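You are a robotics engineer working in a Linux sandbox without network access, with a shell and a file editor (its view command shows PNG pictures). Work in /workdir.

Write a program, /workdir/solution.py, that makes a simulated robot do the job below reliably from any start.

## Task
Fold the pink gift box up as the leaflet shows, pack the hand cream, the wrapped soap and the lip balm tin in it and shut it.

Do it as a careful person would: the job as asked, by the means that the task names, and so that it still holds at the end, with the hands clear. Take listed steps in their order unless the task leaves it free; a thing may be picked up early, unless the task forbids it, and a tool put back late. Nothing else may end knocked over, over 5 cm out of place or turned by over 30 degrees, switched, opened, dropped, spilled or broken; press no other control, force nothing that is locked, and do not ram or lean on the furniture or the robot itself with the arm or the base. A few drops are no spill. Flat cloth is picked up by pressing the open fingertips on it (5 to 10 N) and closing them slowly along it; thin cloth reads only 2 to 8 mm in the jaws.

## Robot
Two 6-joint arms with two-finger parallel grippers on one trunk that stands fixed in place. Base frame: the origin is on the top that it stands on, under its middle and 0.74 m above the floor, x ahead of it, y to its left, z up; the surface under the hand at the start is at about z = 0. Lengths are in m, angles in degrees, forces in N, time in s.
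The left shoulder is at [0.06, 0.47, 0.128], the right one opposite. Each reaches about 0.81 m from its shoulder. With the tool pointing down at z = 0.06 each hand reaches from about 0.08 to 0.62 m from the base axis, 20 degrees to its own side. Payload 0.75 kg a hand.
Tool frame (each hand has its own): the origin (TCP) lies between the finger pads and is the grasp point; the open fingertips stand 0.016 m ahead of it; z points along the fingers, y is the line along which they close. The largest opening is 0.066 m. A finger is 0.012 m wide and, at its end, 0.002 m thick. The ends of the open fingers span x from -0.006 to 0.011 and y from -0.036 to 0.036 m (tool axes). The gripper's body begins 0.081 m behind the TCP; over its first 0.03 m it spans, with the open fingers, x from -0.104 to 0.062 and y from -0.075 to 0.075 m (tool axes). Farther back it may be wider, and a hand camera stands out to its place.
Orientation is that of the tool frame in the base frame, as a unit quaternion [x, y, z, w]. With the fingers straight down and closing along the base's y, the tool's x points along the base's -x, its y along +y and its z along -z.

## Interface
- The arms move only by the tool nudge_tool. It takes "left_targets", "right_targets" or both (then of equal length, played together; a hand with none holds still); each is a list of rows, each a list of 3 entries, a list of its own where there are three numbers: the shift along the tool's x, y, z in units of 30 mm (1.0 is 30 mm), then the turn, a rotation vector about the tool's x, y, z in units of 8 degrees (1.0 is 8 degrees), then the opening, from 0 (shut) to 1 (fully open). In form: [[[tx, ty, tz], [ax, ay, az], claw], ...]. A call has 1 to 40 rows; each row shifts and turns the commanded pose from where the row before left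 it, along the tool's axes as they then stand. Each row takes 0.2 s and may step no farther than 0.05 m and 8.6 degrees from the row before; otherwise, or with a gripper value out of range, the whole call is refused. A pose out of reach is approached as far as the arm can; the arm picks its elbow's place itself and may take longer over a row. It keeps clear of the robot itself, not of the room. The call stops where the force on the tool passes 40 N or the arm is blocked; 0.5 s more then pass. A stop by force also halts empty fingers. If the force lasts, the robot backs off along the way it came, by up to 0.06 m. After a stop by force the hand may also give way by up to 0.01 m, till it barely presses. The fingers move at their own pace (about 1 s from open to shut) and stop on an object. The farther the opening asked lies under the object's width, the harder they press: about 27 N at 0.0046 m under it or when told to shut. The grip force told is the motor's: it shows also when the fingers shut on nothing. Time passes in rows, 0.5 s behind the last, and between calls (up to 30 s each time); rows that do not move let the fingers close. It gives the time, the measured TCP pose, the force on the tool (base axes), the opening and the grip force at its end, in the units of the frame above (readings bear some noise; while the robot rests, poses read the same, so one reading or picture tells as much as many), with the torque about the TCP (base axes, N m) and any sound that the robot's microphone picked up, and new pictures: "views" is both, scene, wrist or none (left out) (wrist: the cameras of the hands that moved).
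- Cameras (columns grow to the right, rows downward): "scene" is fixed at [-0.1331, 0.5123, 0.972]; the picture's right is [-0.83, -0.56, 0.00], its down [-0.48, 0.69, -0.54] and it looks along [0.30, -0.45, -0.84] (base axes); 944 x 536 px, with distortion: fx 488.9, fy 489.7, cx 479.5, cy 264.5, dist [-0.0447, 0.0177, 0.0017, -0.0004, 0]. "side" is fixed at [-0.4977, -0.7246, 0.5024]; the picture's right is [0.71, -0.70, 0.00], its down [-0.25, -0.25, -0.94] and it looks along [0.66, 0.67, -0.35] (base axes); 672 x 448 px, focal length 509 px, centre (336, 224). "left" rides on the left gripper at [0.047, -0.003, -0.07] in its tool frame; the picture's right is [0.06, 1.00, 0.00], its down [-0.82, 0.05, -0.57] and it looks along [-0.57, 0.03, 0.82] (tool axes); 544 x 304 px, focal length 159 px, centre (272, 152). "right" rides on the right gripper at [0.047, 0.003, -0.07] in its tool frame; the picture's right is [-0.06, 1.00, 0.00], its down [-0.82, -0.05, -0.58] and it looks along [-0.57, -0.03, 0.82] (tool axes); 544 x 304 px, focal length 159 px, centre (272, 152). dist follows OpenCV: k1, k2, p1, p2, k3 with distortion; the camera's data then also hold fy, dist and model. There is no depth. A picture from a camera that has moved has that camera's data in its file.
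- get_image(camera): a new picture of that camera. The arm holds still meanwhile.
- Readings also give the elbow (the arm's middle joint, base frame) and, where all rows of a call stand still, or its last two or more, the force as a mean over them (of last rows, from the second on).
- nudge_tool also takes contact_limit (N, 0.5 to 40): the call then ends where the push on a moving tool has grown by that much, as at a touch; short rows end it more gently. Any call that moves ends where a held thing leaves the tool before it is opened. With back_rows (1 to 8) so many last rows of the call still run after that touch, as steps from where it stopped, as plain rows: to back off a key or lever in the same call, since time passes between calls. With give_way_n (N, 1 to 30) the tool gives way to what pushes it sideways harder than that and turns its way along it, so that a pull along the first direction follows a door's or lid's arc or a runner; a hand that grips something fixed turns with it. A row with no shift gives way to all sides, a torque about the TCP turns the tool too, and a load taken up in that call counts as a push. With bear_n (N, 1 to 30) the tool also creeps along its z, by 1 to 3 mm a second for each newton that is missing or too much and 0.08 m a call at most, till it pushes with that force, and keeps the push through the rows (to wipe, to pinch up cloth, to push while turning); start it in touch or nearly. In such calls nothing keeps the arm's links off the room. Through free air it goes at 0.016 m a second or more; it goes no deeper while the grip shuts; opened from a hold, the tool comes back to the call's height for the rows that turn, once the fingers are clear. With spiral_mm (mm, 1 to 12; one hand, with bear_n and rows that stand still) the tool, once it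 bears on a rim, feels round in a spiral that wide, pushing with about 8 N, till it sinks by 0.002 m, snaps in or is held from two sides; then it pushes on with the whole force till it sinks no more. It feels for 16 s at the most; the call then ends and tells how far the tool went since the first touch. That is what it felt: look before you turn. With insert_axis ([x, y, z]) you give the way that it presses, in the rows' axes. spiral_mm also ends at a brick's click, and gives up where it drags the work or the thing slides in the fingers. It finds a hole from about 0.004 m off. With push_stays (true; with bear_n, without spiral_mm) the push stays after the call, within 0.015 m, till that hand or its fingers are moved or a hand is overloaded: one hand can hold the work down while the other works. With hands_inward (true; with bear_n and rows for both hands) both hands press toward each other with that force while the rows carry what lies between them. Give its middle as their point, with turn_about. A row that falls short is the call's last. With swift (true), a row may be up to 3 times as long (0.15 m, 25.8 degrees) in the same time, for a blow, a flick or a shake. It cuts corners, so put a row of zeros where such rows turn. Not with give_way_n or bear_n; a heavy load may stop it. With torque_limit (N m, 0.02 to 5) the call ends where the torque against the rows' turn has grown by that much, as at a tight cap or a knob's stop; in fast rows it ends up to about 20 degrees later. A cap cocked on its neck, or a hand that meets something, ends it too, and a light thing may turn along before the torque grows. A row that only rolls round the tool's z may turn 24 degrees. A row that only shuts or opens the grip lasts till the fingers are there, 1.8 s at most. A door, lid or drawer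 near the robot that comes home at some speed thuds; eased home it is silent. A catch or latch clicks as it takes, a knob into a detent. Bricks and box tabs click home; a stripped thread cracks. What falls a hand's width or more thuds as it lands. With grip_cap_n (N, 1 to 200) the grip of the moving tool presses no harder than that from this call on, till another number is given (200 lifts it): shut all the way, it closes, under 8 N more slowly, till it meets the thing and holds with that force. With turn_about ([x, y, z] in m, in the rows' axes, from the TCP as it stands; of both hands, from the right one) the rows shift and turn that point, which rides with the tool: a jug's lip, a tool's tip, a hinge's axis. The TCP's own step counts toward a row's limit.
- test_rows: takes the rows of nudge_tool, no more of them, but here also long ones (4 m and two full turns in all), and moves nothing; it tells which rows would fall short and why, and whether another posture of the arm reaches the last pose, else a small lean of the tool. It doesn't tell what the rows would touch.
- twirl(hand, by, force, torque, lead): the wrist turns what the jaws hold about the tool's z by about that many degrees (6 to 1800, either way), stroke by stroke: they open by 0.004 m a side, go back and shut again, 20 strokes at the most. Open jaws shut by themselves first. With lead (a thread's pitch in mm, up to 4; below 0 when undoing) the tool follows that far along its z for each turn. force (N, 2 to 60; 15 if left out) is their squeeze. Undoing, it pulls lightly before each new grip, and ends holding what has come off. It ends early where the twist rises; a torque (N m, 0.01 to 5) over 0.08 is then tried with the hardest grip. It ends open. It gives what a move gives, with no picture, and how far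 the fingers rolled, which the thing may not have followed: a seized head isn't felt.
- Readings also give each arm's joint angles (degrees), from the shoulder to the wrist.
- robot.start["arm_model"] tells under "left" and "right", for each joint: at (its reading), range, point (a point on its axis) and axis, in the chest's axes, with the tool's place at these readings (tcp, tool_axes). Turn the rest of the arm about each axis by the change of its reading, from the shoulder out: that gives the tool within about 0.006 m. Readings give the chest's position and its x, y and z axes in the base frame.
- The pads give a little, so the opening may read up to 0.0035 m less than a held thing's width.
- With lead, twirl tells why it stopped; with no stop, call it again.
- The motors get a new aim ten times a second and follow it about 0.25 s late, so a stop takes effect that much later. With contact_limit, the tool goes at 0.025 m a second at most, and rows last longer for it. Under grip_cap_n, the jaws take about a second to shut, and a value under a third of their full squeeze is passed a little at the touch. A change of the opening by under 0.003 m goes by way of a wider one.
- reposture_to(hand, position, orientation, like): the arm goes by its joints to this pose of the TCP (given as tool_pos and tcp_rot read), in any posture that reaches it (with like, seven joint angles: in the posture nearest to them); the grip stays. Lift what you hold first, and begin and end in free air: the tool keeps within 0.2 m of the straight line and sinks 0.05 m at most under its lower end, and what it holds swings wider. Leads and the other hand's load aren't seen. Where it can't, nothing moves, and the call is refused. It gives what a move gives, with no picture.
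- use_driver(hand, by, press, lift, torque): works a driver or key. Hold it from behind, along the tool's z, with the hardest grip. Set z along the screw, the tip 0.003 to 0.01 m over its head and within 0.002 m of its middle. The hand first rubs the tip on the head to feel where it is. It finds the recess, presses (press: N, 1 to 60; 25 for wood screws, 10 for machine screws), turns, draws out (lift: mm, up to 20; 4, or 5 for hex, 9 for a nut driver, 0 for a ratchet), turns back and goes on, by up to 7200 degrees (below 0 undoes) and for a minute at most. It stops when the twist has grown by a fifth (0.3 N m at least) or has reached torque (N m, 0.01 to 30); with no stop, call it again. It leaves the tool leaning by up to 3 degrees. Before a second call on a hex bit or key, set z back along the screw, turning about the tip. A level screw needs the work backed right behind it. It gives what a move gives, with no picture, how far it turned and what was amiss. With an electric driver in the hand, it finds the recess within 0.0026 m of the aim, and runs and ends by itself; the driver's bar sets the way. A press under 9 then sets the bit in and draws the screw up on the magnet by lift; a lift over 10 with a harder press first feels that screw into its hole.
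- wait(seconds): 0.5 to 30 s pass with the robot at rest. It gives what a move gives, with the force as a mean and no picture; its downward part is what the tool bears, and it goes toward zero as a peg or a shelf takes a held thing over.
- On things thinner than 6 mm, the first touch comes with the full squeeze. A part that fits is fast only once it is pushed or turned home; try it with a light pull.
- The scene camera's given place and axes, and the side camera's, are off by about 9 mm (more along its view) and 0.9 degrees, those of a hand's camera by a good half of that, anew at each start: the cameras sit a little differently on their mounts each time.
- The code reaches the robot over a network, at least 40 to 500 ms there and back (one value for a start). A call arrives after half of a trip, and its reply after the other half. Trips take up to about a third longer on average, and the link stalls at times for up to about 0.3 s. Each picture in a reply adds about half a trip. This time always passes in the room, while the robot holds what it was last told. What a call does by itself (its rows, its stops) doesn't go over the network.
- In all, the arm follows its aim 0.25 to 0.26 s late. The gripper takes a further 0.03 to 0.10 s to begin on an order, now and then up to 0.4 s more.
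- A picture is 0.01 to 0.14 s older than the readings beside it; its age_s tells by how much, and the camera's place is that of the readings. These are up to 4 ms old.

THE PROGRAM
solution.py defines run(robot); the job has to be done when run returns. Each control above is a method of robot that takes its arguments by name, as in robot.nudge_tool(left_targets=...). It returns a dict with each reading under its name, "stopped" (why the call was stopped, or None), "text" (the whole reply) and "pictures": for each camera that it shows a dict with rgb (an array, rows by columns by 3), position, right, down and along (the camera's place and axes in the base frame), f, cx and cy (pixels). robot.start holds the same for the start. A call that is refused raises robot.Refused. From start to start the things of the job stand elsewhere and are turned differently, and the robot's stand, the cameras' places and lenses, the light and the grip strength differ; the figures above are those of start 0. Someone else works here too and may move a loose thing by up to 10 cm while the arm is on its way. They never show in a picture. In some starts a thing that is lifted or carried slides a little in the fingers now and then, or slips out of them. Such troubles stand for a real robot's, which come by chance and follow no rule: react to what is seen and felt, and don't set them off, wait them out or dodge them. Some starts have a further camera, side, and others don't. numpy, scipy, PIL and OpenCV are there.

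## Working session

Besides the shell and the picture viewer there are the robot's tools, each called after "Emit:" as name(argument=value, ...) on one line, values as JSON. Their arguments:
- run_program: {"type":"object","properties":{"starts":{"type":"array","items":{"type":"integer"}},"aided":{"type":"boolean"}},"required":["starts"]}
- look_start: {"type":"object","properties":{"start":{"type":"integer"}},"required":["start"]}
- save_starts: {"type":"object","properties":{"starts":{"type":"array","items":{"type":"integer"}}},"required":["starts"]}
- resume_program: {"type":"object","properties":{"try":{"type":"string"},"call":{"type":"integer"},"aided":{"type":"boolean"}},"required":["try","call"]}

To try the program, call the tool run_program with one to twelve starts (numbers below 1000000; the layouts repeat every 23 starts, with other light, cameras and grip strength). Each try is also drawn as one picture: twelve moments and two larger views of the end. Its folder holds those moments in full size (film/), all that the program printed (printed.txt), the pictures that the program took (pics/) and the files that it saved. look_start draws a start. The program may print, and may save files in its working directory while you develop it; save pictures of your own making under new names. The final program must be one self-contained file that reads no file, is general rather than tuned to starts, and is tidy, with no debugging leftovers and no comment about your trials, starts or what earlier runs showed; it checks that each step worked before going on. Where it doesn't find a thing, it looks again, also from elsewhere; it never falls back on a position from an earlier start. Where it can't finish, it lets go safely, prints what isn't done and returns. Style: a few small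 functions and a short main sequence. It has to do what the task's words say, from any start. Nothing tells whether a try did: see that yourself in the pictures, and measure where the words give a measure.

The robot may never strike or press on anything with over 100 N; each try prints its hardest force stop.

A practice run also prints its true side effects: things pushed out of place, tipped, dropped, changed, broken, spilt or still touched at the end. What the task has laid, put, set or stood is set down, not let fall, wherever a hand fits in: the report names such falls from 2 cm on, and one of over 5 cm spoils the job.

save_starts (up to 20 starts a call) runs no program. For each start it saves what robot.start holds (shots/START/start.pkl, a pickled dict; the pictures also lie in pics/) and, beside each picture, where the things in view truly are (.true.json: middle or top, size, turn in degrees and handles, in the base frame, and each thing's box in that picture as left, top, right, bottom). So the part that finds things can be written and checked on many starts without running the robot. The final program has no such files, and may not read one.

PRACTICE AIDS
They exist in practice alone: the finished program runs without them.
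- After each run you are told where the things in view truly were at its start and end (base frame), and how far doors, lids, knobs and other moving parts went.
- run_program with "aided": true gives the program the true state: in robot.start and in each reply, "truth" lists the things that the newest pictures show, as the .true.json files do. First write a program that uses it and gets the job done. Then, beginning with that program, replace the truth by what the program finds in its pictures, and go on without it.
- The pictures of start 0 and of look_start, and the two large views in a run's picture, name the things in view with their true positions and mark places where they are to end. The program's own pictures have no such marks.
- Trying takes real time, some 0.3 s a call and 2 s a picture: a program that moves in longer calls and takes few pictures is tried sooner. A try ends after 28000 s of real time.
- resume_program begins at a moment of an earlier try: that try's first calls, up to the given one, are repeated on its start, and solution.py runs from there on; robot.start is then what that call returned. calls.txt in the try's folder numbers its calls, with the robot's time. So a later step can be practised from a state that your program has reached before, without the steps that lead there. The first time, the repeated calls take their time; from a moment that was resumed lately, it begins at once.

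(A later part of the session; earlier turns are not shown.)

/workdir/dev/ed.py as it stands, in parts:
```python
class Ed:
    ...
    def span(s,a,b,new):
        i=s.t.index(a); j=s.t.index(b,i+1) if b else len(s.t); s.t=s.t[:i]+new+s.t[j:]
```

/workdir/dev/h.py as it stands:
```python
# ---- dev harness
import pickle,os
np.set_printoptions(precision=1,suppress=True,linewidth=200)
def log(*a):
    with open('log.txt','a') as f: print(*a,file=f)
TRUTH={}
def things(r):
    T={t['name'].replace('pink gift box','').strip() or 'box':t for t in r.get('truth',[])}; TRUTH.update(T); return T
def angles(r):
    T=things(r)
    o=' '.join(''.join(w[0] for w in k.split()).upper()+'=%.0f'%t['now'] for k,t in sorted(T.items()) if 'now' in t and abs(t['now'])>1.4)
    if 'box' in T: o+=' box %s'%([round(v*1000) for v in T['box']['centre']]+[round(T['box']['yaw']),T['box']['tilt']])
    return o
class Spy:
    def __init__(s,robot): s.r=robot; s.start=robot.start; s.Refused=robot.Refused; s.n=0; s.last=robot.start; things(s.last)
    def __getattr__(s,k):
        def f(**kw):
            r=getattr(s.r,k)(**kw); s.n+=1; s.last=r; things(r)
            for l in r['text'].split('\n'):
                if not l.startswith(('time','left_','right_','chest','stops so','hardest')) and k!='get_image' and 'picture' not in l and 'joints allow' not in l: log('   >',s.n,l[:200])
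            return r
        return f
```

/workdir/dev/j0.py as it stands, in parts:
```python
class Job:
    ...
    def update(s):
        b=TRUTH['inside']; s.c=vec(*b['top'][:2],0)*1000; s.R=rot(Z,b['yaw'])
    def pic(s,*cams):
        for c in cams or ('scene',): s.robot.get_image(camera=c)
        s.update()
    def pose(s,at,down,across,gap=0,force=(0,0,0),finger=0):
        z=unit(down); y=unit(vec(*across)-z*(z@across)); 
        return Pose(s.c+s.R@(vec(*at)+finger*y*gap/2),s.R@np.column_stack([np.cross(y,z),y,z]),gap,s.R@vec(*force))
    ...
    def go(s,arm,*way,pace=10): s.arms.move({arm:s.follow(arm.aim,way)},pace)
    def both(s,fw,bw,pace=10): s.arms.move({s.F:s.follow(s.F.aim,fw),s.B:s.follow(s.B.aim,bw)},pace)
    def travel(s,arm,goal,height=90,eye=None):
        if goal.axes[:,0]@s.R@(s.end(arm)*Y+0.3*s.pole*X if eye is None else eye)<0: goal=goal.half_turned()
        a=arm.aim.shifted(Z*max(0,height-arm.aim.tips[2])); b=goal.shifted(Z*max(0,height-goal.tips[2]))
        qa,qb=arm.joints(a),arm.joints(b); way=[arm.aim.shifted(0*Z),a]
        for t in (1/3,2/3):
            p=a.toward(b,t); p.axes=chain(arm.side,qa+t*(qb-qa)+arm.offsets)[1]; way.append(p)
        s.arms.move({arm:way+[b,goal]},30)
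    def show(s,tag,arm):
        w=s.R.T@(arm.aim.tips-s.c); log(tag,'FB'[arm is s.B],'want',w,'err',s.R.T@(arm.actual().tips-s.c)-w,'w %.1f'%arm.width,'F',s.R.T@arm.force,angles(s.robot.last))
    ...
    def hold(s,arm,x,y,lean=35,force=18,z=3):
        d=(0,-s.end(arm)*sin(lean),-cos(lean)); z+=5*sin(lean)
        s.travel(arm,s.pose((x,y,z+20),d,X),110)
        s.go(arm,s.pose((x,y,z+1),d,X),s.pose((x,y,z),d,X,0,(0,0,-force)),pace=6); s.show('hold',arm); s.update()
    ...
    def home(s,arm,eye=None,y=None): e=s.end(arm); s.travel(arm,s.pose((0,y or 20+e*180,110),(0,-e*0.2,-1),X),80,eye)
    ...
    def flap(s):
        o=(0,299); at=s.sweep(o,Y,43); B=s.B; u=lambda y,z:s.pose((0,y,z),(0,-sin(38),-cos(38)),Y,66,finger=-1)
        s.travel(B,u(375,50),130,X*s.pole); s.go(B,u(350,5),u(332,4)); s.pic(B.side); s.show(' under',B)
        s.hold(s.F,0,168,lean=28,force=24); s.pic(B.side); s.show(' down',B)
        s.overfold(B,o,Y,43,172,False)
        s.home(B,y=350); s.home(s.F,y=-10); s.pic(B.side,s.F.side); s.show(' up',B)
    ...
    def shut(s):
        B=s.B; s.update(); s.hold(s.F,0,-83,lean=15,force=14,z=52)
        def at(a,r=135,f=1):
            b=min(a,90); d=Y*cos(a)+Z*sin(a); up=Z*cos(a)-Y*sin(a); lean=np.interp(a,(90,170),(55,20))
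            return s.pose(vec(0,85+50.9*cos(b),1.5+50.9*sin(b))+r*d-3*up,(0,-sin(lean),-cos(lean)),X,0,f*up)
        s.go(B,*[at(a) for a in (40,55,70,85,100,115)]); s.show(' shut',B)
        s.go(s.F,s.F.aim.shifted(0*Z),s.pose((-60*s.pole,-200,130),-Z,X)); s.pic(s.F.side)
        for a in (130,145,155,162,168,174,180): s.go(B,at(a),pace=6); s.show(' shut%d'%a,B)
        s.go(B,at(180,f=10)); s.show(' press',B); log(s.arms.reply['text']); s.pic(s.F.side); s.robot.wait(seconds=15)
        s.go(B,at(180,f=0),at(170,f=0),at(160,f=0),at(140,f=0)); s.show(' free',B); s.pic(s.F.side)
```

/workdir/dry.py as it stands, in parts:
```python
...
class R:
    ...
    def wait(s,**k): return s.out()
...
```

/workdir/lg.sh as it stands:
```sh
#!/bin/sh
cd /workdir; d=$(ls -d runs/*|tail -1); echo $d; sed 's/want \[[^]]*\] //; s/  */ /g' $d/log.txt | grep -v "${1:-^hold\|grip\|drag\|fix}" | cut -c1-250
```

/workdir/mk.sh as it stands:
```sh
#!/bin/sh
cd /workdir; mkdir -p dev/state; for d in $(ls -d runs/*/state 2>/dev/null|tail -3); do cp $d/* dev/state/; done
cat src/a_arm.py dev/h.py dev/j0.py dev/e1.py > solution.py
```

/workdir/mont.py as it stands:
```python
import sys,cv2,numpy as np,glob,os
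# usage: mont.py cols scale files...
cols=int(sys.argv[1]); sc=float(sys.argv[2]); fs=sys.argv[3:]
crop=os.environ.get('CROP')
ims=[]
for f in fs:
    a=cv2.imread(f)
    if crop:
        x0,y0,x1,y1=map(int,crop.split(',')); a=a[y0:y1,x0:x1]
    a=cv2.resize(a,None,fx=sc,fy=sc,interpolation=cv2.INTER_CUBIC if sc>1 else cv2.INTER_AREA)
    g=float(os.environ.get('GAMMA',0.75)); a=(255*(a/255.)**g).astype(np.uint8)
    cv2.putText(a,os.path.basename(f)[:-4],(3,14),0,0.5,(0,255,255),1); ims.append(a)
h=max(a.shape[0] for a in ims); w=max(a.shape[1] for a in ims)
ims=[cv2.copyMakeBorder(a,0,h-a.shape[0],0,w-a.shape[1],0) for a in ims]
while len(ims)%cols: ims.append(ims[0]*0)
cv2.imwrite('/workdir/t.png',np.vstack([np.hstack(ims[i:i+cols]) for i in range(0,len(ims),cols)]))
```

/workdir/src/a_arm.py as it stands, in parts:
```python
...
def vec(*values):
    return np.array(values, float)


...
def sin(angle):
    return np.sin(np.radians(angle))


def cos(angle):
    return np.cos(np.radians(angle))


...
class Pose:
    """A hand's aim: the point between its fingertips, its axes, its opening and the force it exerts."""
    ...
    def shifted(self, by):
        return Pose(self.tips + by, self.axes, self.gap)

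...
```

View /workdir/t.png

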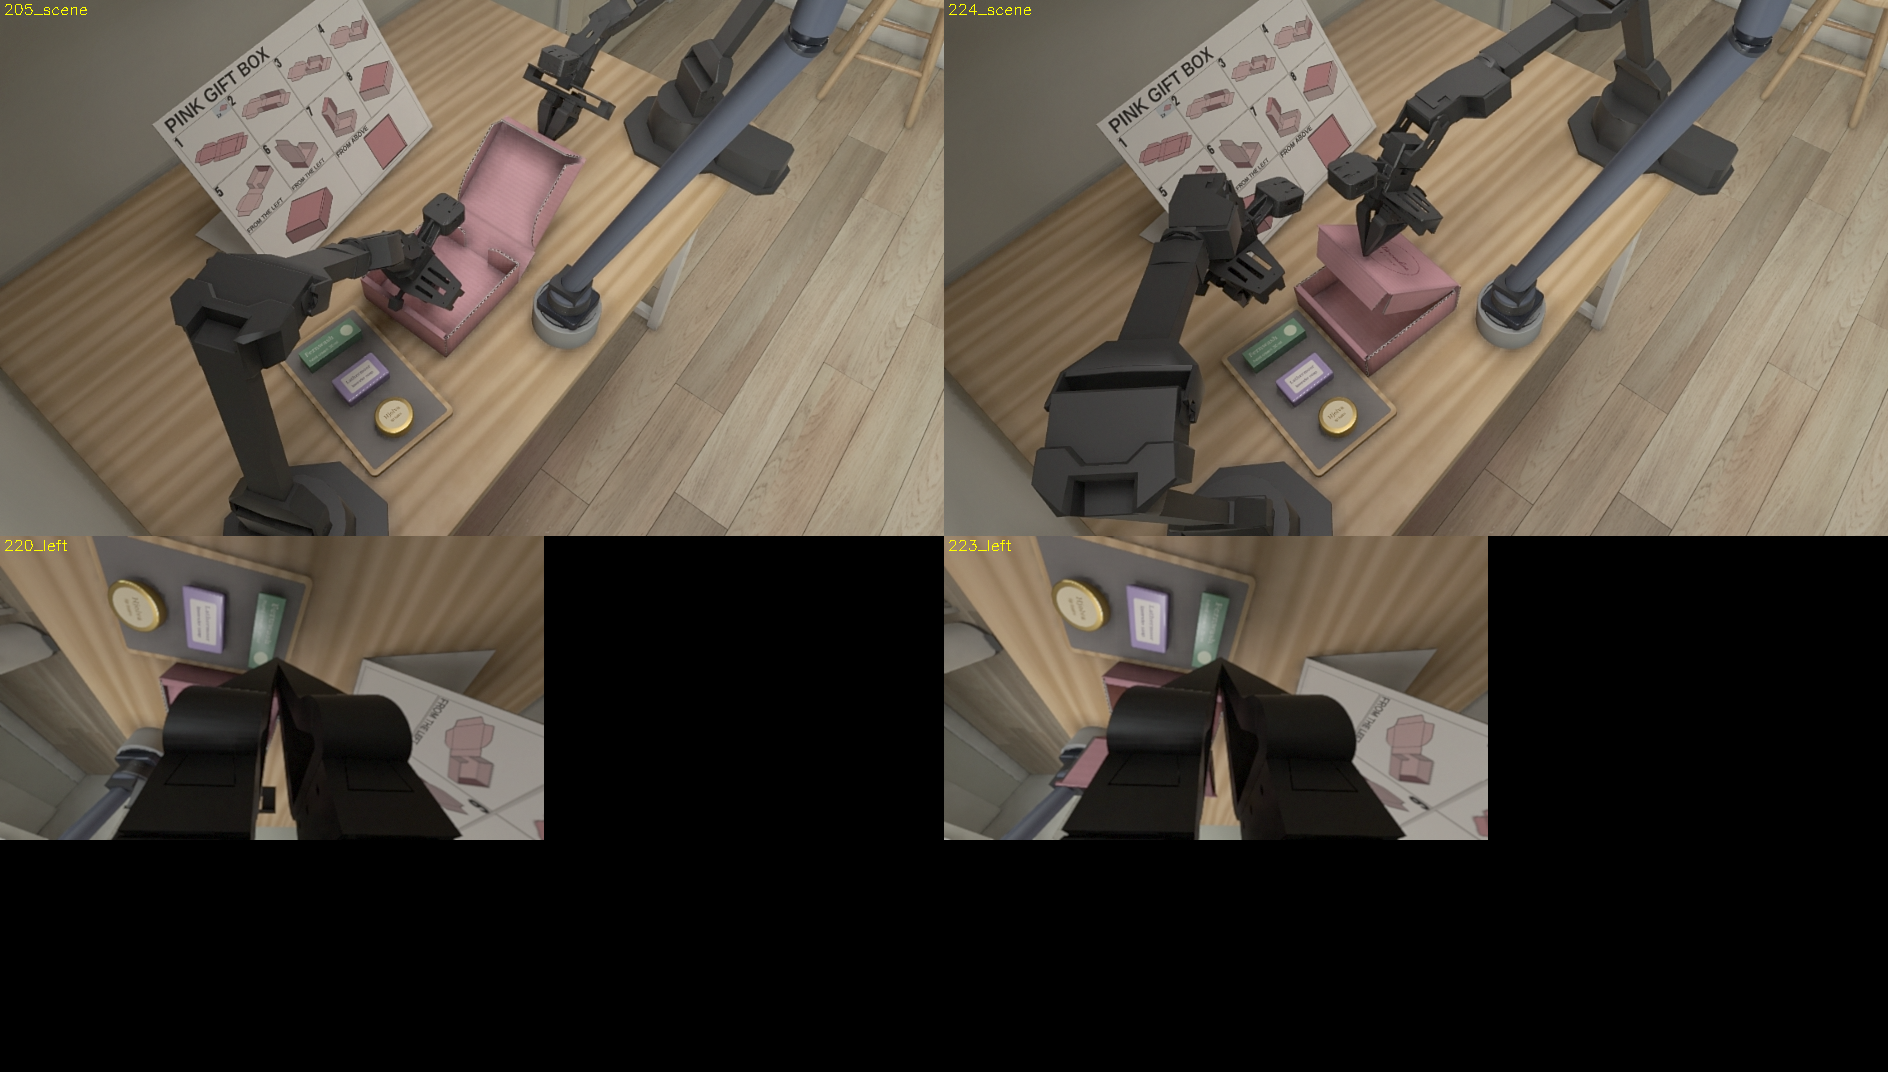

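```bash
cd /workdir && cat > dev/e6.py <<'E'
def run(robot):
    s=Job(robot); B=s.B
    def at(a,r=135,f=1,fy=0):
        b=min(a,90); d=Y*cos(a)+Z*sin(a); up=Z*cos(a)-Y*sin(a); lean=np.interp(a,(90,170),(55,20))
        return s.pose(vec(0,85+50.9*cos(b),1.5+50.9*sin(b))+r*d-3*up,(0,-sin(lean),-cos(lean)),X,0,f*up-fy*Y)
    s.go(B,*[at(a) for a in (150,165,180)],at(180,f=25)); s.robot.wait(seconds=5); s.pic('scene','right'); s.show('press',B)
    s.go(B,*[at(a,f=0) for a in (180,165,150)]); s.pic('right'); s.show('150',B)
    for a in (135,120,105,90):
        s.go(B,at(a,f=0)); s.pic('right'); s.show('%d'%a,B); log(TRUTH['lid']['centre'],TRUTH['lid']['pivot'])
    s.robot.wait(seconds=10); s.pic('scene'); s.show('end',B)
E
./mk.sh; cat src/a_arm.py dev/h.py dev/j0.py dev/e6.py > solution.py
```

```text
(no output)
```

Emit:
resume_program(try="056_start5", call=175, aided=true)

```text
start 5: the program crashed; ended at 592 s after 0 calls; force stops 0; side effects: gift lid is still touched; picture: runs/057_start5/film.png
truly, at the start (base frame, m): pink gift box middle [0.166, -0.078, 0.002], turned -175.0 degrees; hand cream middle [0.233, 0.257, 0.019], turned -99.0 degrees; pink gift box inside top [0.166, -0.079, 0.003], turned -175.0 degrees; wrapped soap middle [0.16, 0.268, 0.019], turned -99.0 degrees; lip balm tin middle [0.085, 0.28, 0.019], turned -99.0 degrees; pink gift box left front ear middle [0.264, 0.043, 0.002], turned to -0.0 degrees (shut 90.0, open 0.0); pink gift box left side middle [0.273, -0.069, 0.002], turned to -0.0 degrees (shut 90.0, open 0.0); gift box leaflet middle [0.501, 0.029, 0.133], turned -83.0 degrees; pink gift box front wall middle [0.157, 0.034, 0.002], turned to -0.0 degrees (shut 90.0, open 0.0); pink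 gift box wall top middle [0.155, 0.063, 0.002], turned to -0.0 degrees (shut 90.0, open 0.0); pink gift box inner wall middle [0.153, 0.091, 0.002], turned to -0.0 degrees (shut 90.0, open 0.0); pink gift box left back ear middle [0.282, -0.181, 0.002], turned to 0.0 degrees (shut 90.0, open 0.0); pink gift box back wall middle [0.175, -0.19, 0.002], turned to -0.0 degrees (shut 90.0, open 0.0); pink gift box right front ear middle [0.05, 0.026, 0.002], turned to -0.0 degrees (shut 90.0, open 0.0); pink gift box right side middle [0.059, -0.086, 0.002], turned to -0.0 degrees (shut 90.0, open 0.0); gift goods board middle [0.158, 0.268, 0.005], turned -99.0 degrees
truly, at the end (base frame, m): pink gift box middle [0.168, 0.107, 0.002], turned 171.0 degrees; hand cream middle [0.233, 0.257, 0.019], turned -99.0 degrees; pink gift box inside top [0.168, 0.105, 0.003], turned 171.0 degrees; wrapped soap middle [0.16, 0.268, 0.019], turned -99.0 degrees; lip balm tin middle [0.085, 0.28, 0.019], turned -99.0 degrees; pink gift box lid flap middle [0.175, 0.148, 0.136], turned to 103.1 degrees (shut 90.0, open 0.0); pink gift box lid middle [0.164, 0.076, 0.104], turned to 59.4 degrees (shut 90.0, open 0.0); pink gift box left lid wing middle [0.238, 0.08, 0.09], turned to 100.2 degrees (shut 90.0, open 0.0); pink gift box right lid wing middle [0.093, 0.103, 0.09], turned to 100.0 degrees (shut 90.0, open 0.0); pink gift box wall top middle [0.181, 0.189, 0.053], turned to 79.4 degrees (shut 90.0, open 0.0); pink gift box inner wall middle [0.181, 0.186, 0.029], turned to 99.6 degrees (shut 90.0, open 0.0); pink gift box left side middle [0.249, 0.094, 0.027], turned to 89.6 degrees (shut 90.0, open 0.0); pink gift box front wall middle [0.182, 0.193, 0.027], turned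 to 89.5 degrees (shut 90.0, open 0.0); pink gift box right side middle [0.088, 0.12, 0.027], turned to 89.6 degrees (shut 90.0, open 0.0); pink gift box back wall middle [0.154, 0.018, 0.027], turned to 81.5 degrees (shut 90.0, open 0.0); pink gift box left back ear middle [0.208, 0.016, 0.027], turned to 89.0 degrees (shut 90.0, open 0.0)
truly, parts that move: pink gift box left front ear turns from 90 (shut) to 0 (open) degrees: -0 at the start, -0 to -0 on the way, -0 at the end; pink gift box left side turns from 90 (shut) to 0 (open) degrees: -0 at the start, -0 to 89.6 on the way, 89.6 at the end; pink gift box front wall turns from 90 (shut) to 0 (open) degrees: -0 at the start, -0 to 90.5 on the way, 89.5 at the end; pink gift box wall top turns from 90 (shut) to 0 (open) degrees: -0 at the start, -0 to 79.4 on the way, 79.4 at the end; pink gift box inner wall turns from 90 (shut) to 0 (open) degrees: -0 at the start, -0 to 105.8 on the way, 99.6 at the end; pink gift box left back ear turns from 90 (shut) to 0 (open) degrees: 0 at the start, 0 to 90.5 on the way, 89 at the end; pink gift box back wall turns from 90 (shut) to 0 (open) degrees: -0 at the start, -0.1 to 90.5 on the way, 81.5 at the end; pink gift box right front ear turns from 90 (shut) to 0 (open) degrees: -0 at the start, -0 to -0 on the way, -0 at the end
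Traceback (most recent call last):
  File "solution.py", line 418, in run
    s=Job(robot); B=s.B
  File "solution.py", line 256, in __init__
    for k,v in pickle.load(open('/workdir/dev/state/%.1f.pkl'%robot.start['time'],'rb'))[0][4][2].items(): TRUTH.setdefault(k,v)
                           ~~~~^^^^^^^^^^^^^^^^^^^^^^^^^^^^^^^^^^^^^^^^^^^^^^^^^^^^^^^^
FileNotFoundError: [Errno 2] No such file or directory: '/workdir/dev/state/591.7.pkl'
```

```bash
cd /workdir && ./lg.sh 'hold\|grip\|twist\|^left\|^right\|^chest' | sed 's/ \(LBE\|LFE\|RBE\|RFE\|LS\|RS\|FW\|IW\|WT\)=[-0-9]*//g; s/ w 0.[01]//' 
```

```text
runs/057_start5sed: can't read runs/057_start5/log.txt: No such file or directory
```

```bash
cd /workdir && python - <<'E'
from dev.ed import Ed
with Ed('dev/j0.py') as e:
  e.sub("'/workdir/dev/state/%.1f.pkl'%robot.start['time']","statefile(robot.start['time'])")
  e.sub("43,172,False","43,144,False")
  e.span("        for a in (130,145,155,162",None,'''        for a in (130,145,158): s.go(B,at(a,r=120),pace=6); s.show(' shut%d'%a,B)
        F=s.F; s.pic('scene')
        def fl(a,phi,f=0,off=0):
            d=Y*cos(a)+Z*sin(a); u=Y*cos(a+phi)+Z*sin(a+phi)
            return s.pose(vec(0,85-6-off,52.4)+163*d+24*u,(0,sin(25),-cos(25)),X,0,f*Y)
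        s.go(B,at(158,r=90)); s.update()
        s.travel(F,fl(158,87,off=12),130); s.go(F,fl(158,115,3),pace=4); s.pic('scene'); s.show(' tuck',F)
        s.both([fl(169,112,3)],[at(169,r=90,f=2)],pace=4); s.pic('scene'); s.show(' tuck',F)
        s.go(F,fl(169,90,off=20)); s.show(' off',F)
        s.go(B,at(180,r=90,f=12),pace=4); s.robot.wait(seconds=8); s.pic('scene',B.side); s.show(' press',B)
        s.go(B,*[at(a,r=90,f=0) for a in (180,170,160,140)]); s.pic('scene'); s.show(' free',B); s.pic(B.side); s.show(' free',B)
''')
  e.sub("B=s.B; s.update(); s.hold(s.F,0,-83,","B=s.B; s.home(B,y=370); h=s.F.aim; s.go(s.F,Pose(h.tips,h.axes,0,-8*Z),Pose(h.tips+s.R@vec(0,90,0),h.axes,0,-8*Z+s.R@vec(0,4,0))); s.pic(s.F.side); s.hold(s.F,0,-83,")
  e.sub("s.go(B,*[at(a) for a in (40,55,70,85,100,115)])","s.go(B,*[at(a) for a in (35,55,70,85,100,115)])")
with Ed('dev/h.py') as e:
  e.sub("TRUTH={}","TRUTH={}\ndef statefile(t): return '/workdir/dev/state/'+min((f for f in os.listdir('/workdir/dev/state') if f.endswith('pkl')),key=lambda f:abs(float(f[:-4])-t))")
E
./mk.sh; python dry.py ajar
```

```text
dry ok 35 calls 545 s
```

Emit:
resume_program(try="056_start5", call=138, aided=true)

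```text
start 5: the program ran to its end; ended at 562 s after 27 calls; force stops 1, the hardest at 40 N; side effects: gift roll is still touched; gift lid is still touched; gift flap is still touched; picture: runs/058_start5/film.png
truly, at the start (base frame, m): pink gift box middle [0.166, -0.078, 0.002], turned -175.0 degrees; hand cream middle [0.233, 0.257, 0.019], turned -99.0 degrees; pink gift box inside top [0.166, -0.079, 0.003], turned -175.0 degrees; wrapped soap middle [0.16, 0.268, 0.019], turned -99.0 degrees; lip balm tin middle [0.085, 0.28, 0.019], turned -99.0 degrees; pink gift box left front ear middle [0.264, 0.043, 0.002], turned to -0.0 degrees (shut 90.0, open 0.0); pink gift box left side middle [0.273, -0.069, 0.002], turned to -0.0 degrees (shut 90.0, open 0.0); gift box leaflet middle [0.501, 0.029, 0.133], turned -83.0 degrees; pink gift box front wall middle [0.157, 0.034, 0.002], turned to -0.0 degrees (shut 90.0, open 0.0); pink gift box wall top middle [0.155, 0.063, 0.002], turned to -0.0 degrees (shut 90.0, open 0.0); pink gift box inner wall middle [0.153, 0.091, 0.002], turned to -0.0 degrees (shut 90.0, open 0.0); pink gift box left back ear middle [0.282, -0.181, 0.002], turned to 0.0 degrees (shut 90.0, open 0.0); pink gift box back wall middle [0.175, -0.19, 0.002], turned to -0.0 degrees (shut 90.0, open 0.0); pink gift box right front ear middle [0.05, 0.026, 0.002], turned to -0.0 degrees (shut 90.0, open 0.0); pink gift box right side middle [0.059, -0.086, 0.002], turned to -0.0 degrees (shut 90.0, open 0.0); gift goods board middle [0.158, 0.268, 0.005], turned -99.0 degrees
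truly, at the end (base frame, m): pink gift box middle [0.183, -0.01, 0.002], turned -180.0 degrees; hand cream middle [0.233, 0.257, 0.019], turned -99.0 degrees; pink gift box inside top [0.183, -0.012, 0.003], turned -180.0 degrees; wrapped soap middle [0.16, 0.268, 0.019], turned -99.0 degrees; lip balm tin middle [0.085, 0.28, 0.019], turned -99.0 degrees; pink gift box wall top middle [0.182, 0.073, 0.053], turned to 79.9 degrees (shut 90.0, open 0.0); pink gift box inner wall middle [0.182, 0.069, 0.028], turned to 99.2 degrees (shut 90.0, open 0.0); pink gift box front wall middle [0.182, 0.076, 0.027], turned to 90.0 degrees (shut 90.0, open 0.0); pink gift box lid flap middle [0.183, -0.028, 0.205], turned to 83.4 degrees (shut 90.0, open 0.0); pink gift box lid middle [0.183, -0.073, 0.131], turned to 16.5 degrees (shut 90.0, open 0.0); pink gift box left lid wing middle [0.257, -0.052, 0.128], turned to 100.2 degrees (shut 90.0, open 0.0); pink gift box right lid wing middle [0.11, -0.054, 0.128], turned to 100.0 degrees (shut 90.0, open 0.0); pink gift box left side middle [0.265, -0.01, 0.027], turned to 88.8 degrees (shut 90.0, open 0.0); pink gift box right side middle [0.101, -0.011, 0.027], turned to 88.8 degrees (shut 90.0, open 0.0); pink gift box back wall middle [0.184, -0.097, 0.027], turned to 90.5 degrees (shut 90.0, open 0.0); pink gift box left back ear middle [0.237, -0.093, 0.028], turned to 91.3 degrees (shut 90.0, open 0.0)
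truly, parts that move: pink gift box left front ear turns from 90 (shut) to 0 (open) degrees: -0 at the start, -0 to 89.6 on the way, 89.6 at the end; pink gift box left side turns from 90 (shut) to 0 (open) degrees: -0 at the start, -0 to 88.8 on the way, 88.8 at the end; pink gift box front wall turns from 90 (shut) to 0 (open) degrees: -0 at the start, -0 to 90 on the way, 90 at the end; pink gift box wall top turns from 90 (shut) to 0 (open) degrees: -0 at the start, -0 to 79.9 on the way, 79.9 at the end; pink gift box inner wall turns from 90 (shut) to 0 (open) degrees: -0 at the start, -0 to 105.8 on the way, 99.2 at the end; pink gift box left back ear turns from 90 (shut) to 0 (open) degrees: 0 at the start, 0 to 91.3 on the way, 91.3 at the end; pink gift box back wall turns from 90 (shut) to 0 (open) degrees: -0 at the start, -0.1 to 90.5 on the way, 90.5 at the end; pink gift box right front ear turns from 90 (shut) to 0 (open) degrees: -0 at the start, -0 to -0 on the way, -0 at the end
```

```bash
cd /workdir && ./lg.sh 'hold\|grip\|twist\|^left\|^right\|^chest' | sed 's/ \(LBE\|LFE\|RBE\|RFE\|LS\|RS\|FW\|IW\|WT\)=[-0-9]*//g; s/ w 0.[01]//' 
```

```text
runs/058_start5
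 under B err [ 1.4 2.9 -0.2] w 66.1 F [0.9 1.9 1.2] BW=12 L=-2 box [179, 70, 1, 180, 0]
 down B err [-0.1 1.6 -0.3] w 66.1 F [ 1.5 -0.2 -1.1] BW=12 LLW=100 LF=11 RLW=100 box [179, 68, 20, 180, 12]
 over B err [-0.8 1.6 -0.8] w 29.6 F [1.9 1.9 4.5] BW=12 LLW=100 LF=142 RLW=100 box [179, 70, 20, 180, 12]
 free B err [-0.5 1.8 -0.7] w 54.9 F [-1.2 -0.5 -2.3] BW=12 LLW=100 LF=85 RLW=100 box [179, 70, 20, 180, 12]
 up B err [-0.7 3. 1.3] F [-1.1 -0.6 -1.3] BW=13 LLW=100 LF=85 box [179, 72, 2, 180, 0]
MARK flap call 151 t 511.2 BW=13 LLW=100 LF=85 box [179, 72, 2, 180, 0]
 lid B err [ 0.1 3.5 -1.3] F [ 1. 3.9 -1.1] BW=84 LLW=100 L=9 LF=85 RLW=100 box [179, 72, 1, 180, 0]
 free B err [-0.4 2.1 2.8] F [-1.2 -2.5 0.5] LLW=100 LF=85 RLW=100 box [179, 72, 1, 180, 0]
MARK lid call 158 t 542.3 LLW=100 LF=85 RLW=100 box [179, 72, 1, 180, 0]
 > 164 heard: click, click
 > 164 stopped in row 32 (right hand): the force on the tool passed its limit at 40 N (the readings are from after the stop); the commanded pose is now the measured one
FAILED stopped in row 32 (right hand): the force on the tool passed its limit at 40 N (the readings are from after the stop); the commanded pose is now the measured one
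```

```bash
cd /workdir && sed -i 's/s.hold(s.F,0,-83,lean=15,force=14,z=52)/s.hold(s.F,0,-82,lean=42,force=10,z=52)/' dev/j0.py && ./mk.sh
```

```text
(no output)
```

Emit:
resume_program(try="058_start5", call=158, aided=true)

```text
start 5: the program ran to its end; ended at 604 s after 27 calls; force stops 0; side effects: gift board was pushed out of place; gift flap is still touched; picture: runs/059_start5/film.png
truly, at the start (base frame, m): pink gift box middle [0.166, -0.078, 0.002], turned -175.0 degrees; hand cream middle [0.233, 0.257, 0.019], turned -99.0 degrees; pink gift box inside top [0.166, -0.079, 0.003], turned -175.0 degrees; wrapped soap middle [0.16, 0.268, 0.019], turned -99.0 degrees; lip balm tin middle [0.085, 0.28, 0.019], turned -99.0 degrees; pink gift box left front ear middle [0.264, 0.043, 0.002], turned to -0.0 degrees (shut 90.0, open 0.0); pink gift box left side middle [0.273, -0.069, 0.002], turned to -0.0 degrees (shut 90.0, open 0.0); gift box leaflet middle [0.501, 0.029, 0.133], turned -83.0 degrees; pink gift box front wall middle [0.157, 0.034, 0.002], turned to -0.0 degrees (shut 90.0, open 0.0); pink gift box wall top middle [0.155, 0.063, 0.002], turned to -0.0 degrees (shut 90.0, open 0.0); pink gift box inner wall middle [0.153, 0.091, 0.002], turned to -0.0 degrees (shut 90.0, open 0.0); pink gift box left back ear middle [0.282, -0.181, 0.002], turned to 0.0 degrees (shut 90.0, open 0.0); pink gift box back wall middle [0.175, -0.19, 0.002], turned to -0.0 degrees (shut 90.0, open 0.0); pink gift box right front ear middle [0.05, 0.026, 0.002], turned to -0.0 degrees (shut 90.0, open 0.0); pink gift box right side middle [0.059, -0.086, 0.002], turned to -0.0 degrees (shut 90.0, open 0.0); gift goods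 board middle [0.158, 0.268, 0.005], turned -99.0 degrees
truly, at the end (base frame, m): pink gift box middle [0.248, 0.196, 0.002], turned 123.0 degrees; hand cream middle [0.3, 0.388, 0.019], turned -101.0 degrees; pink gift box inside top [0.247, 0.195, 0.003], turned 123.0 degrees; wrapped soap middle [0.228, 0.403, 0.019], turned -101.0 degrees; lip balm tin middle [0.154, 0.417, 0.019], turned -101.0 degrees; pink gift box lid flap middle [0.322, 0.244, 0.055], turned to 57.8 degrees (shut 90.0, open 0.0); pink gift box wall top middle [0.318, 0.242, 0.053], turned to 80.9 degrees (shut 90.0, open 0.0); pink gift box front wall middle [0.321, 0.243, 0.027], turned to 89.5 degrees (shut 90.0, open 0.0); pink gift box inner wall middle [0.315, 0.24, 0.028], turned to 98.2 degrees (shut 90.0, open 0.0); pink gift box lid middle [0.243, 0.193, 0.062], turned to 83.8 degrees (shut 90.0, open 0.0); pink gift box back wall middle [0.176, 0.148, 0.027], turned to 89.5 degrees (shut 90.0, open 0.0); pink gift box left back ear middle [0.208, 0.106, 0.028], turned to 90.9 degrees (shut 90.0, open 0.0); pink gift box right lid wing middle [0.208, 0.257, 0.043], turned to 99.9 degrees (shut 90.0, open 0.0); pink gift box left lid wing middle [0.288, 0.134, 0.043], turned to 100.2 degrees (shut 90.0, open 0.0); pink gift box right side middle [0.204, 0.265, 0.027], turned to 89.0 degrees (shut 90.0, open 0.0); pink gift box left side middle [0.293, 0.127, 0.027], turned to 89.0 degrees (shut 90.0, open 0.0)
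truly, parts that move: pink gift box left front ear turns from 90 (shut) to 0 (open) degrees: -0 at the start, -0 to -0 on the way, -0 at the end; pink gift box left side turns from 90 (shut) to 0 (open) degrees: -0 at the start, -0 to 89 on the way, 89 at the end; pink gift box front wall turns from 90 (shut) to 0 (open) degrees: -0 at the start, -0 to 90.5 on the way, 89.5 at the end; pink gift box wall top turns from 90 (shut) to 0 (open) degrees: -0 at the start, -0 to 81.1 on the way, 80.9 at the end; pink gift box inner wall turns from 90 (shut) to 0 (open) degrees: -0 at the start, -0 to 105.7 on the way, 98.2 at the end; pink gift box left back ear turns from 90 (shut) to 0 (open) degrees: 0 at the start, 0 to 91.1 on the way, 90.9 at the end; pink gift box back wall turns from 90 (shut) to 0 (open) degrees: -0 at the start, -0 to 90.6 on the way, 89.5 at the end; pink gift box right front ear turns from 90 (shut) to 0 (open) degrees: -0 at the start, -0 to -0 on the way, -0 at the end
```

```bash
cd /workdir && ./lg.sh 'hold\|grip\|twist\|^left\|^right\|^chest' | sed 's/ \(LBE\|LFE\|RBE\|RFE\|LS\|RS\|FW\|IW\|WT\)=[-0-9]*//g; s/ w 0.[01]//' 
```

```text
runs/059_start5
 > 163 heard: click, click
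 shut B err [-1.9 4.1 -1. ] F [ 0.5 3.1 -0.3] BW=90 LLW=100 L=23 LF=84 RLW=100 box [180, -16, 2, -180, 0]
 shut130 B err [-1.9 5.3 0.6] F [0.7 6. 0.1] BW=90 LLW=100 L=30 LF=84 RLW=100 box [164, 109, 11, 171, 6]
 shut145 B err [-1. 3.7 15.6] F [ 2.3 13. 11.2] BW=90 LLW=100 L=22 LF=103 RLW=100 box [173, 160, 2, 165, 0]
 shut158 B err [-2.4 6.8 14. ] F [ 2.9 19.8 10.7] BW=91 LLW=100 L=31 LF=126 RLW=100 box [178, 169, 1, 162, 0]
 tuck F err [-0. 2. -1.2] F [-3.4 -2. -0.5] BW=90 LLW=100 L=41 LF=85 RLW=100 box [209, 203, 2, 119, 0]
 tuck F err [ 0.9 1.5 -1.7] F [-0.7 -3.2 -1.1] BW=90 LLW=100 L=66 LF=118 RLW=100 box [226, 198, 2, 122, 0]
 off F err [ 0.6 -0.2 -1.3] F [ 3.2 2.3 -0.1] BW=90 LLW=100 L=74 LF=85 RLW=100 box [228, 194, 2, 122, 0]
 press B err [-27.3 47.2 5.1] F [-1.3 10.5 19. ] BW=91 LLW=100 L=86 LF=34 RLW=100 box [233, 197, 1, 123, 0]
 free B err [-12.1 8.4 3.8] F [ 4.2 -3.2 0.1] BW=90 LLW=100 L=84 LF=58 RLW=100 box [248, 196, 2, 123, 0]
 free B err [-12.1 8.4 3.8] F [ 4.2 -3.2 0.1] BW=90 LLW=100 L=84 LF=58 RLW=100 box [248, 196, 2, 123, 0]
MARK shut call 184 t 603.0 BW=90 LLW=100 L=84 LF=58 RLW=100 box [248, 196, 2, 123, 0]
```

```bash
cd /workdir && python - <<'E'
from dev.ed import Ed
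with Ed('dev/j0.py') as e:
  e.sub("s.hold(s.F,0,-82,lean=42,force=10,z=52)","P=lambda z,f:s.pose((0,-84,z),(0,sin(42),-cos(42)),Y,0,-f*Z); s.travel(s.F,P(75,0),90,X*s.pole); s.go(s.F,P(56,0),P(55,10),pace=6)")
  e.span("        s.go(s.F,s.F.aim.shifted(0*Z),s.pose((-60","        for a in (130,145,158)","")
  e.sub("(0,sin(25),-cos(25)),X,0,f*Y)","(0,sin(42),-cos(42)),Y,0,f*Y)")
  e.sub("s.travel(F,fl(158,87,off=12),130);","s.go(F,P(58,0),fl(158,87,off=12));")
E
./mk.sh; python dry.py lid
```

```text
dry ok 4 calls 548 s
```

Emit:
resume_program(try="058_start5", call=158, aided=true)

```text
start 5: the program ran to its end; ended at 593 s after 25 calls; force stops 0; side effects: none; picture: runs/060_start5/film.png
truly, at the start (base frame, m): pink gift box middle [0.166, -0.078, 0.002], turned -175.0 degrees; hand cream middle [0.233, 0.257, 0.019], turned -99.0 degrees; pink gift box inside top [0.166, -0.079, 0.003], turned -175.0 degrees; wrapped soap middle [0.16, 0.268, 0.019], turned -99.0 degrees; lip balm tin middle [0.085, 0.28, 0.019], turned -99.0 degrees; pink gift box left front ear middle [0.264, 0.043, 0.002], turned to -0.0 degrees (shut 90.0, open 0.0); pink gift box left side middle [0.273, -0.069, 0.002], turned to -0.0 degrees (shut 90.0, open 0.0); gift box leaflet middle [0.501, 0.029, 0.133], turned -83.0 degrees; pink gift box front wall middle [0.157, 0.034, 0.002], turned to -0.0 degrees (shut 90.0, open 0.0); pink gift box wall top middle [0.155, 0.063, 0.002], turned to -0.0 degrees (shut 90.0, open 0.0); pink gift box inner wall middle [0.153, 0.091, 0.002], turned to -0.0 degrees (shut 90.0, open 0.0); pink gift box left back ear middle [0.282, -0.181, 0.002], turned to 0.0 degrees (shut 90.0, open 0.0); pink gift box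 back wall middle [0.175, -0.19, 0.002], turned to -0.0 degrees (shut 90.0, open 0.0); pink gift box right front ear middle [0.05, 0.026, 0.002], turned to -0.0 degrees (shut 90.0, open 0.0); pink gift box right side middle [0.059, -0.086, 0.002], turned to -0.0 degrees (shut 90.0, open 0.0); gift goods board middle [0.158, 0.268, 0.005], turned -99.0 degrees
truly, at the end (base frame, m): pink gift box middle [0.18, -0.015, 0.002], turned -180.0 degrees; hand cream middle [0.233, 0.257, 0.019], turned -99.0 degrees; pink gift box inside top [0.18, -0.016, 0.003], turned -180.0 degrees; wrapped soap middle [0.16, 0.268, 0.019], turned -99.0 degrees; lip balm tin middle [0.085, 0.28, 0.019], turned -99.0 degrees; pink gift box wall top middle [0.18, 0.069, 0.053], turned to 81.0 degrees (shut 90.0, open 0.0); pink gift box front wall middle [0.18, 0.072, 0.027], turned to 89.5 degrees (shut 90.0, open 0.0); pink gift box lid flap middle [0.18, 0.061, 0.034], turned to 88.0 degrees (shut 90.0, open 0.0); pink gift box inner wall middle [0.18, 0.065, 0.028], turned to 98.1 degrees (shut 90.0, open 0.0); pink gift box lid middle [0.18, -0.022, 0.054], turned to 91.7 degrees (shut 90.0, open 0.0); pink gift box back wall middle [0.18, -0.102, 0.027], turned to 87.5 degrees (shut 90.0, open 0.0); pink gift box left lid wing middle [0.253, -0.018, 0.034], turned to 100.2 degrees (shut 90.0, open 0.0); pink gift box right lid wing middle [0.106, -0.018, 0.034], turned to 99.9 degrees (shut 90.0, open 0.0); pink gift box left back ear middle [0.233, -0.098, 0.027], turned to 89.5 degrees (shut 90.0, open 0.0); pink gift box left side middle [0.261, -0.015, 0.027], turned to 89.6 degrees (shut 90.0, open 0.0); pink gift box right side middle [0.098, -0.015, 0.027], turned to 89.6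 degrees (shut 90.0, open 0.0)
truly, parts that move: pink gift box left front ear turns from 90 (shut) to 0 (open) degrees: -0 at the start, -0 to -0 on the way, -0 at the end; pink gift box left side turns from 90 (shut) to 0 (open) degrees: -0 at the start, -0 to 89.6 on the way, 89.6 at the end; pink gift box front wall turns from 90 (shut) to 0 (open) degrees: -0 at the start, -0 to 90.5 on the way, 89.5 at the end; pink gift box wall top turns from 90 (shut) to 0 (open) degrees: -0 at the start, -0 to 81 on the way, 81 at the end; pink gift box inner wall turns from 90 (shut) to 0 (open) degrees: -0 at the start, -0 to 105.7 on the way, 98.1 at the end; pink gift box left back ear turns from 90 (shut) to 0 (open) degrees: 0 at the start, 0 to 91 on the way, 89.5 at the end; pink gift box back wall turns from 90 (shut) to 0 (open) degrees: -0 at the start, -0 to 90.5 on the way, 87.5 at the end; pink gift box right front ear turns from 90 (shut) to 0 (open) degrees: -0 at the start, -0 to -0 on the way, -0 at the end
```

```bash
cd /workdir && ./lg.sh 'hold\|grip\|twist\|^left\|^right\|^chest' | sed 's/ \(LBE\|LFE\|RBE\|RFE\|LS\|RS\|FW\|IW\|WT\)=[-0-9]*//g; s/ w 0.[01]//' 
```

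```text
runs/060_start5
 > 163 heard: click, click
 shut B err [-2.2 3.4 -1.5] F [0.3 2.5 0.2] BW=90 LLW=100 L=23 LF=84 RLW=100 box [180, -15, 2, -180, 0]
 shut130 B err [-0.8 4.5 0.2] F [ 0.1 2.7 -0.2] BW=90 LLW=100 L=38 LF=84 RLW=100 box [180, -15, 2, -180, 0]
 shut145 B err [-1.1 4.5 -0.4] F [1. 3.3 0.4] BW=90 LLW=100 L=53 LF=84 RLW=100 box [180, -15, 2, -180, 0]
 shut158 B err [-1.2 4.3 -0.5] F [1.4 3.6 0.6] BW=90 LLW=100 L=67 LF=84 RLW=100 box [180, -15, 2, -180, 0]
 tuck F err [-0.3 0.5 -1.6] F [ 1.1 -4.3 0.6] BW=88 LLW=100 L=68 LF=107 RLW=100 box [180, -15, 2, -180, 0]
 tuck F err [ 0. 1.5 -0.1] F [-0.4 -0.8 2. ] BW=88 LLW=100 L=82 LF=105 RLW=100 box [180, -16, 2, -180, 0]
 off F err [-0.7 0.9 -2.1] F [-1.3 2.7 -0.7] BW=87 LLW=100 L=83 LF=93 RLW=100 box [180, -13, 2, -180, 0]
 press B err [ 0.3 7.8 -0.5] F [-0.3 1.3 13.8] BW=89 LLW=100 L=93 LF=87 RLW=100 box [180, -15, 2, -180, 0]
 free B err [-1.1 3.9 -0.2] F [-1.2 -2.7 -0.4] BW=88 LLW=100 L=92 LF=88 RLW=100 box [180, -15, 2, -180, 0]
 free B err [-1.1 3.9 -0.2] F [-1.2 -2.7 -0.4] BW=88 LLW=100 L=92 LF=88 RLW=100 box [180, -15, 2, -180, 0]
MARK shut call 182 t 592.4 BW=88 LLW=100 L=92 LF=88 RLW=100 box [180, -15, 2, -180, 0]
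```

```bash
cd /workdir && CROP=140,0,700,460 python mont.py 3 1 $(ls runs/060_start5/pics/*scene.png|sed -n '2p;3p;$p')
```

```text
(no output)
```

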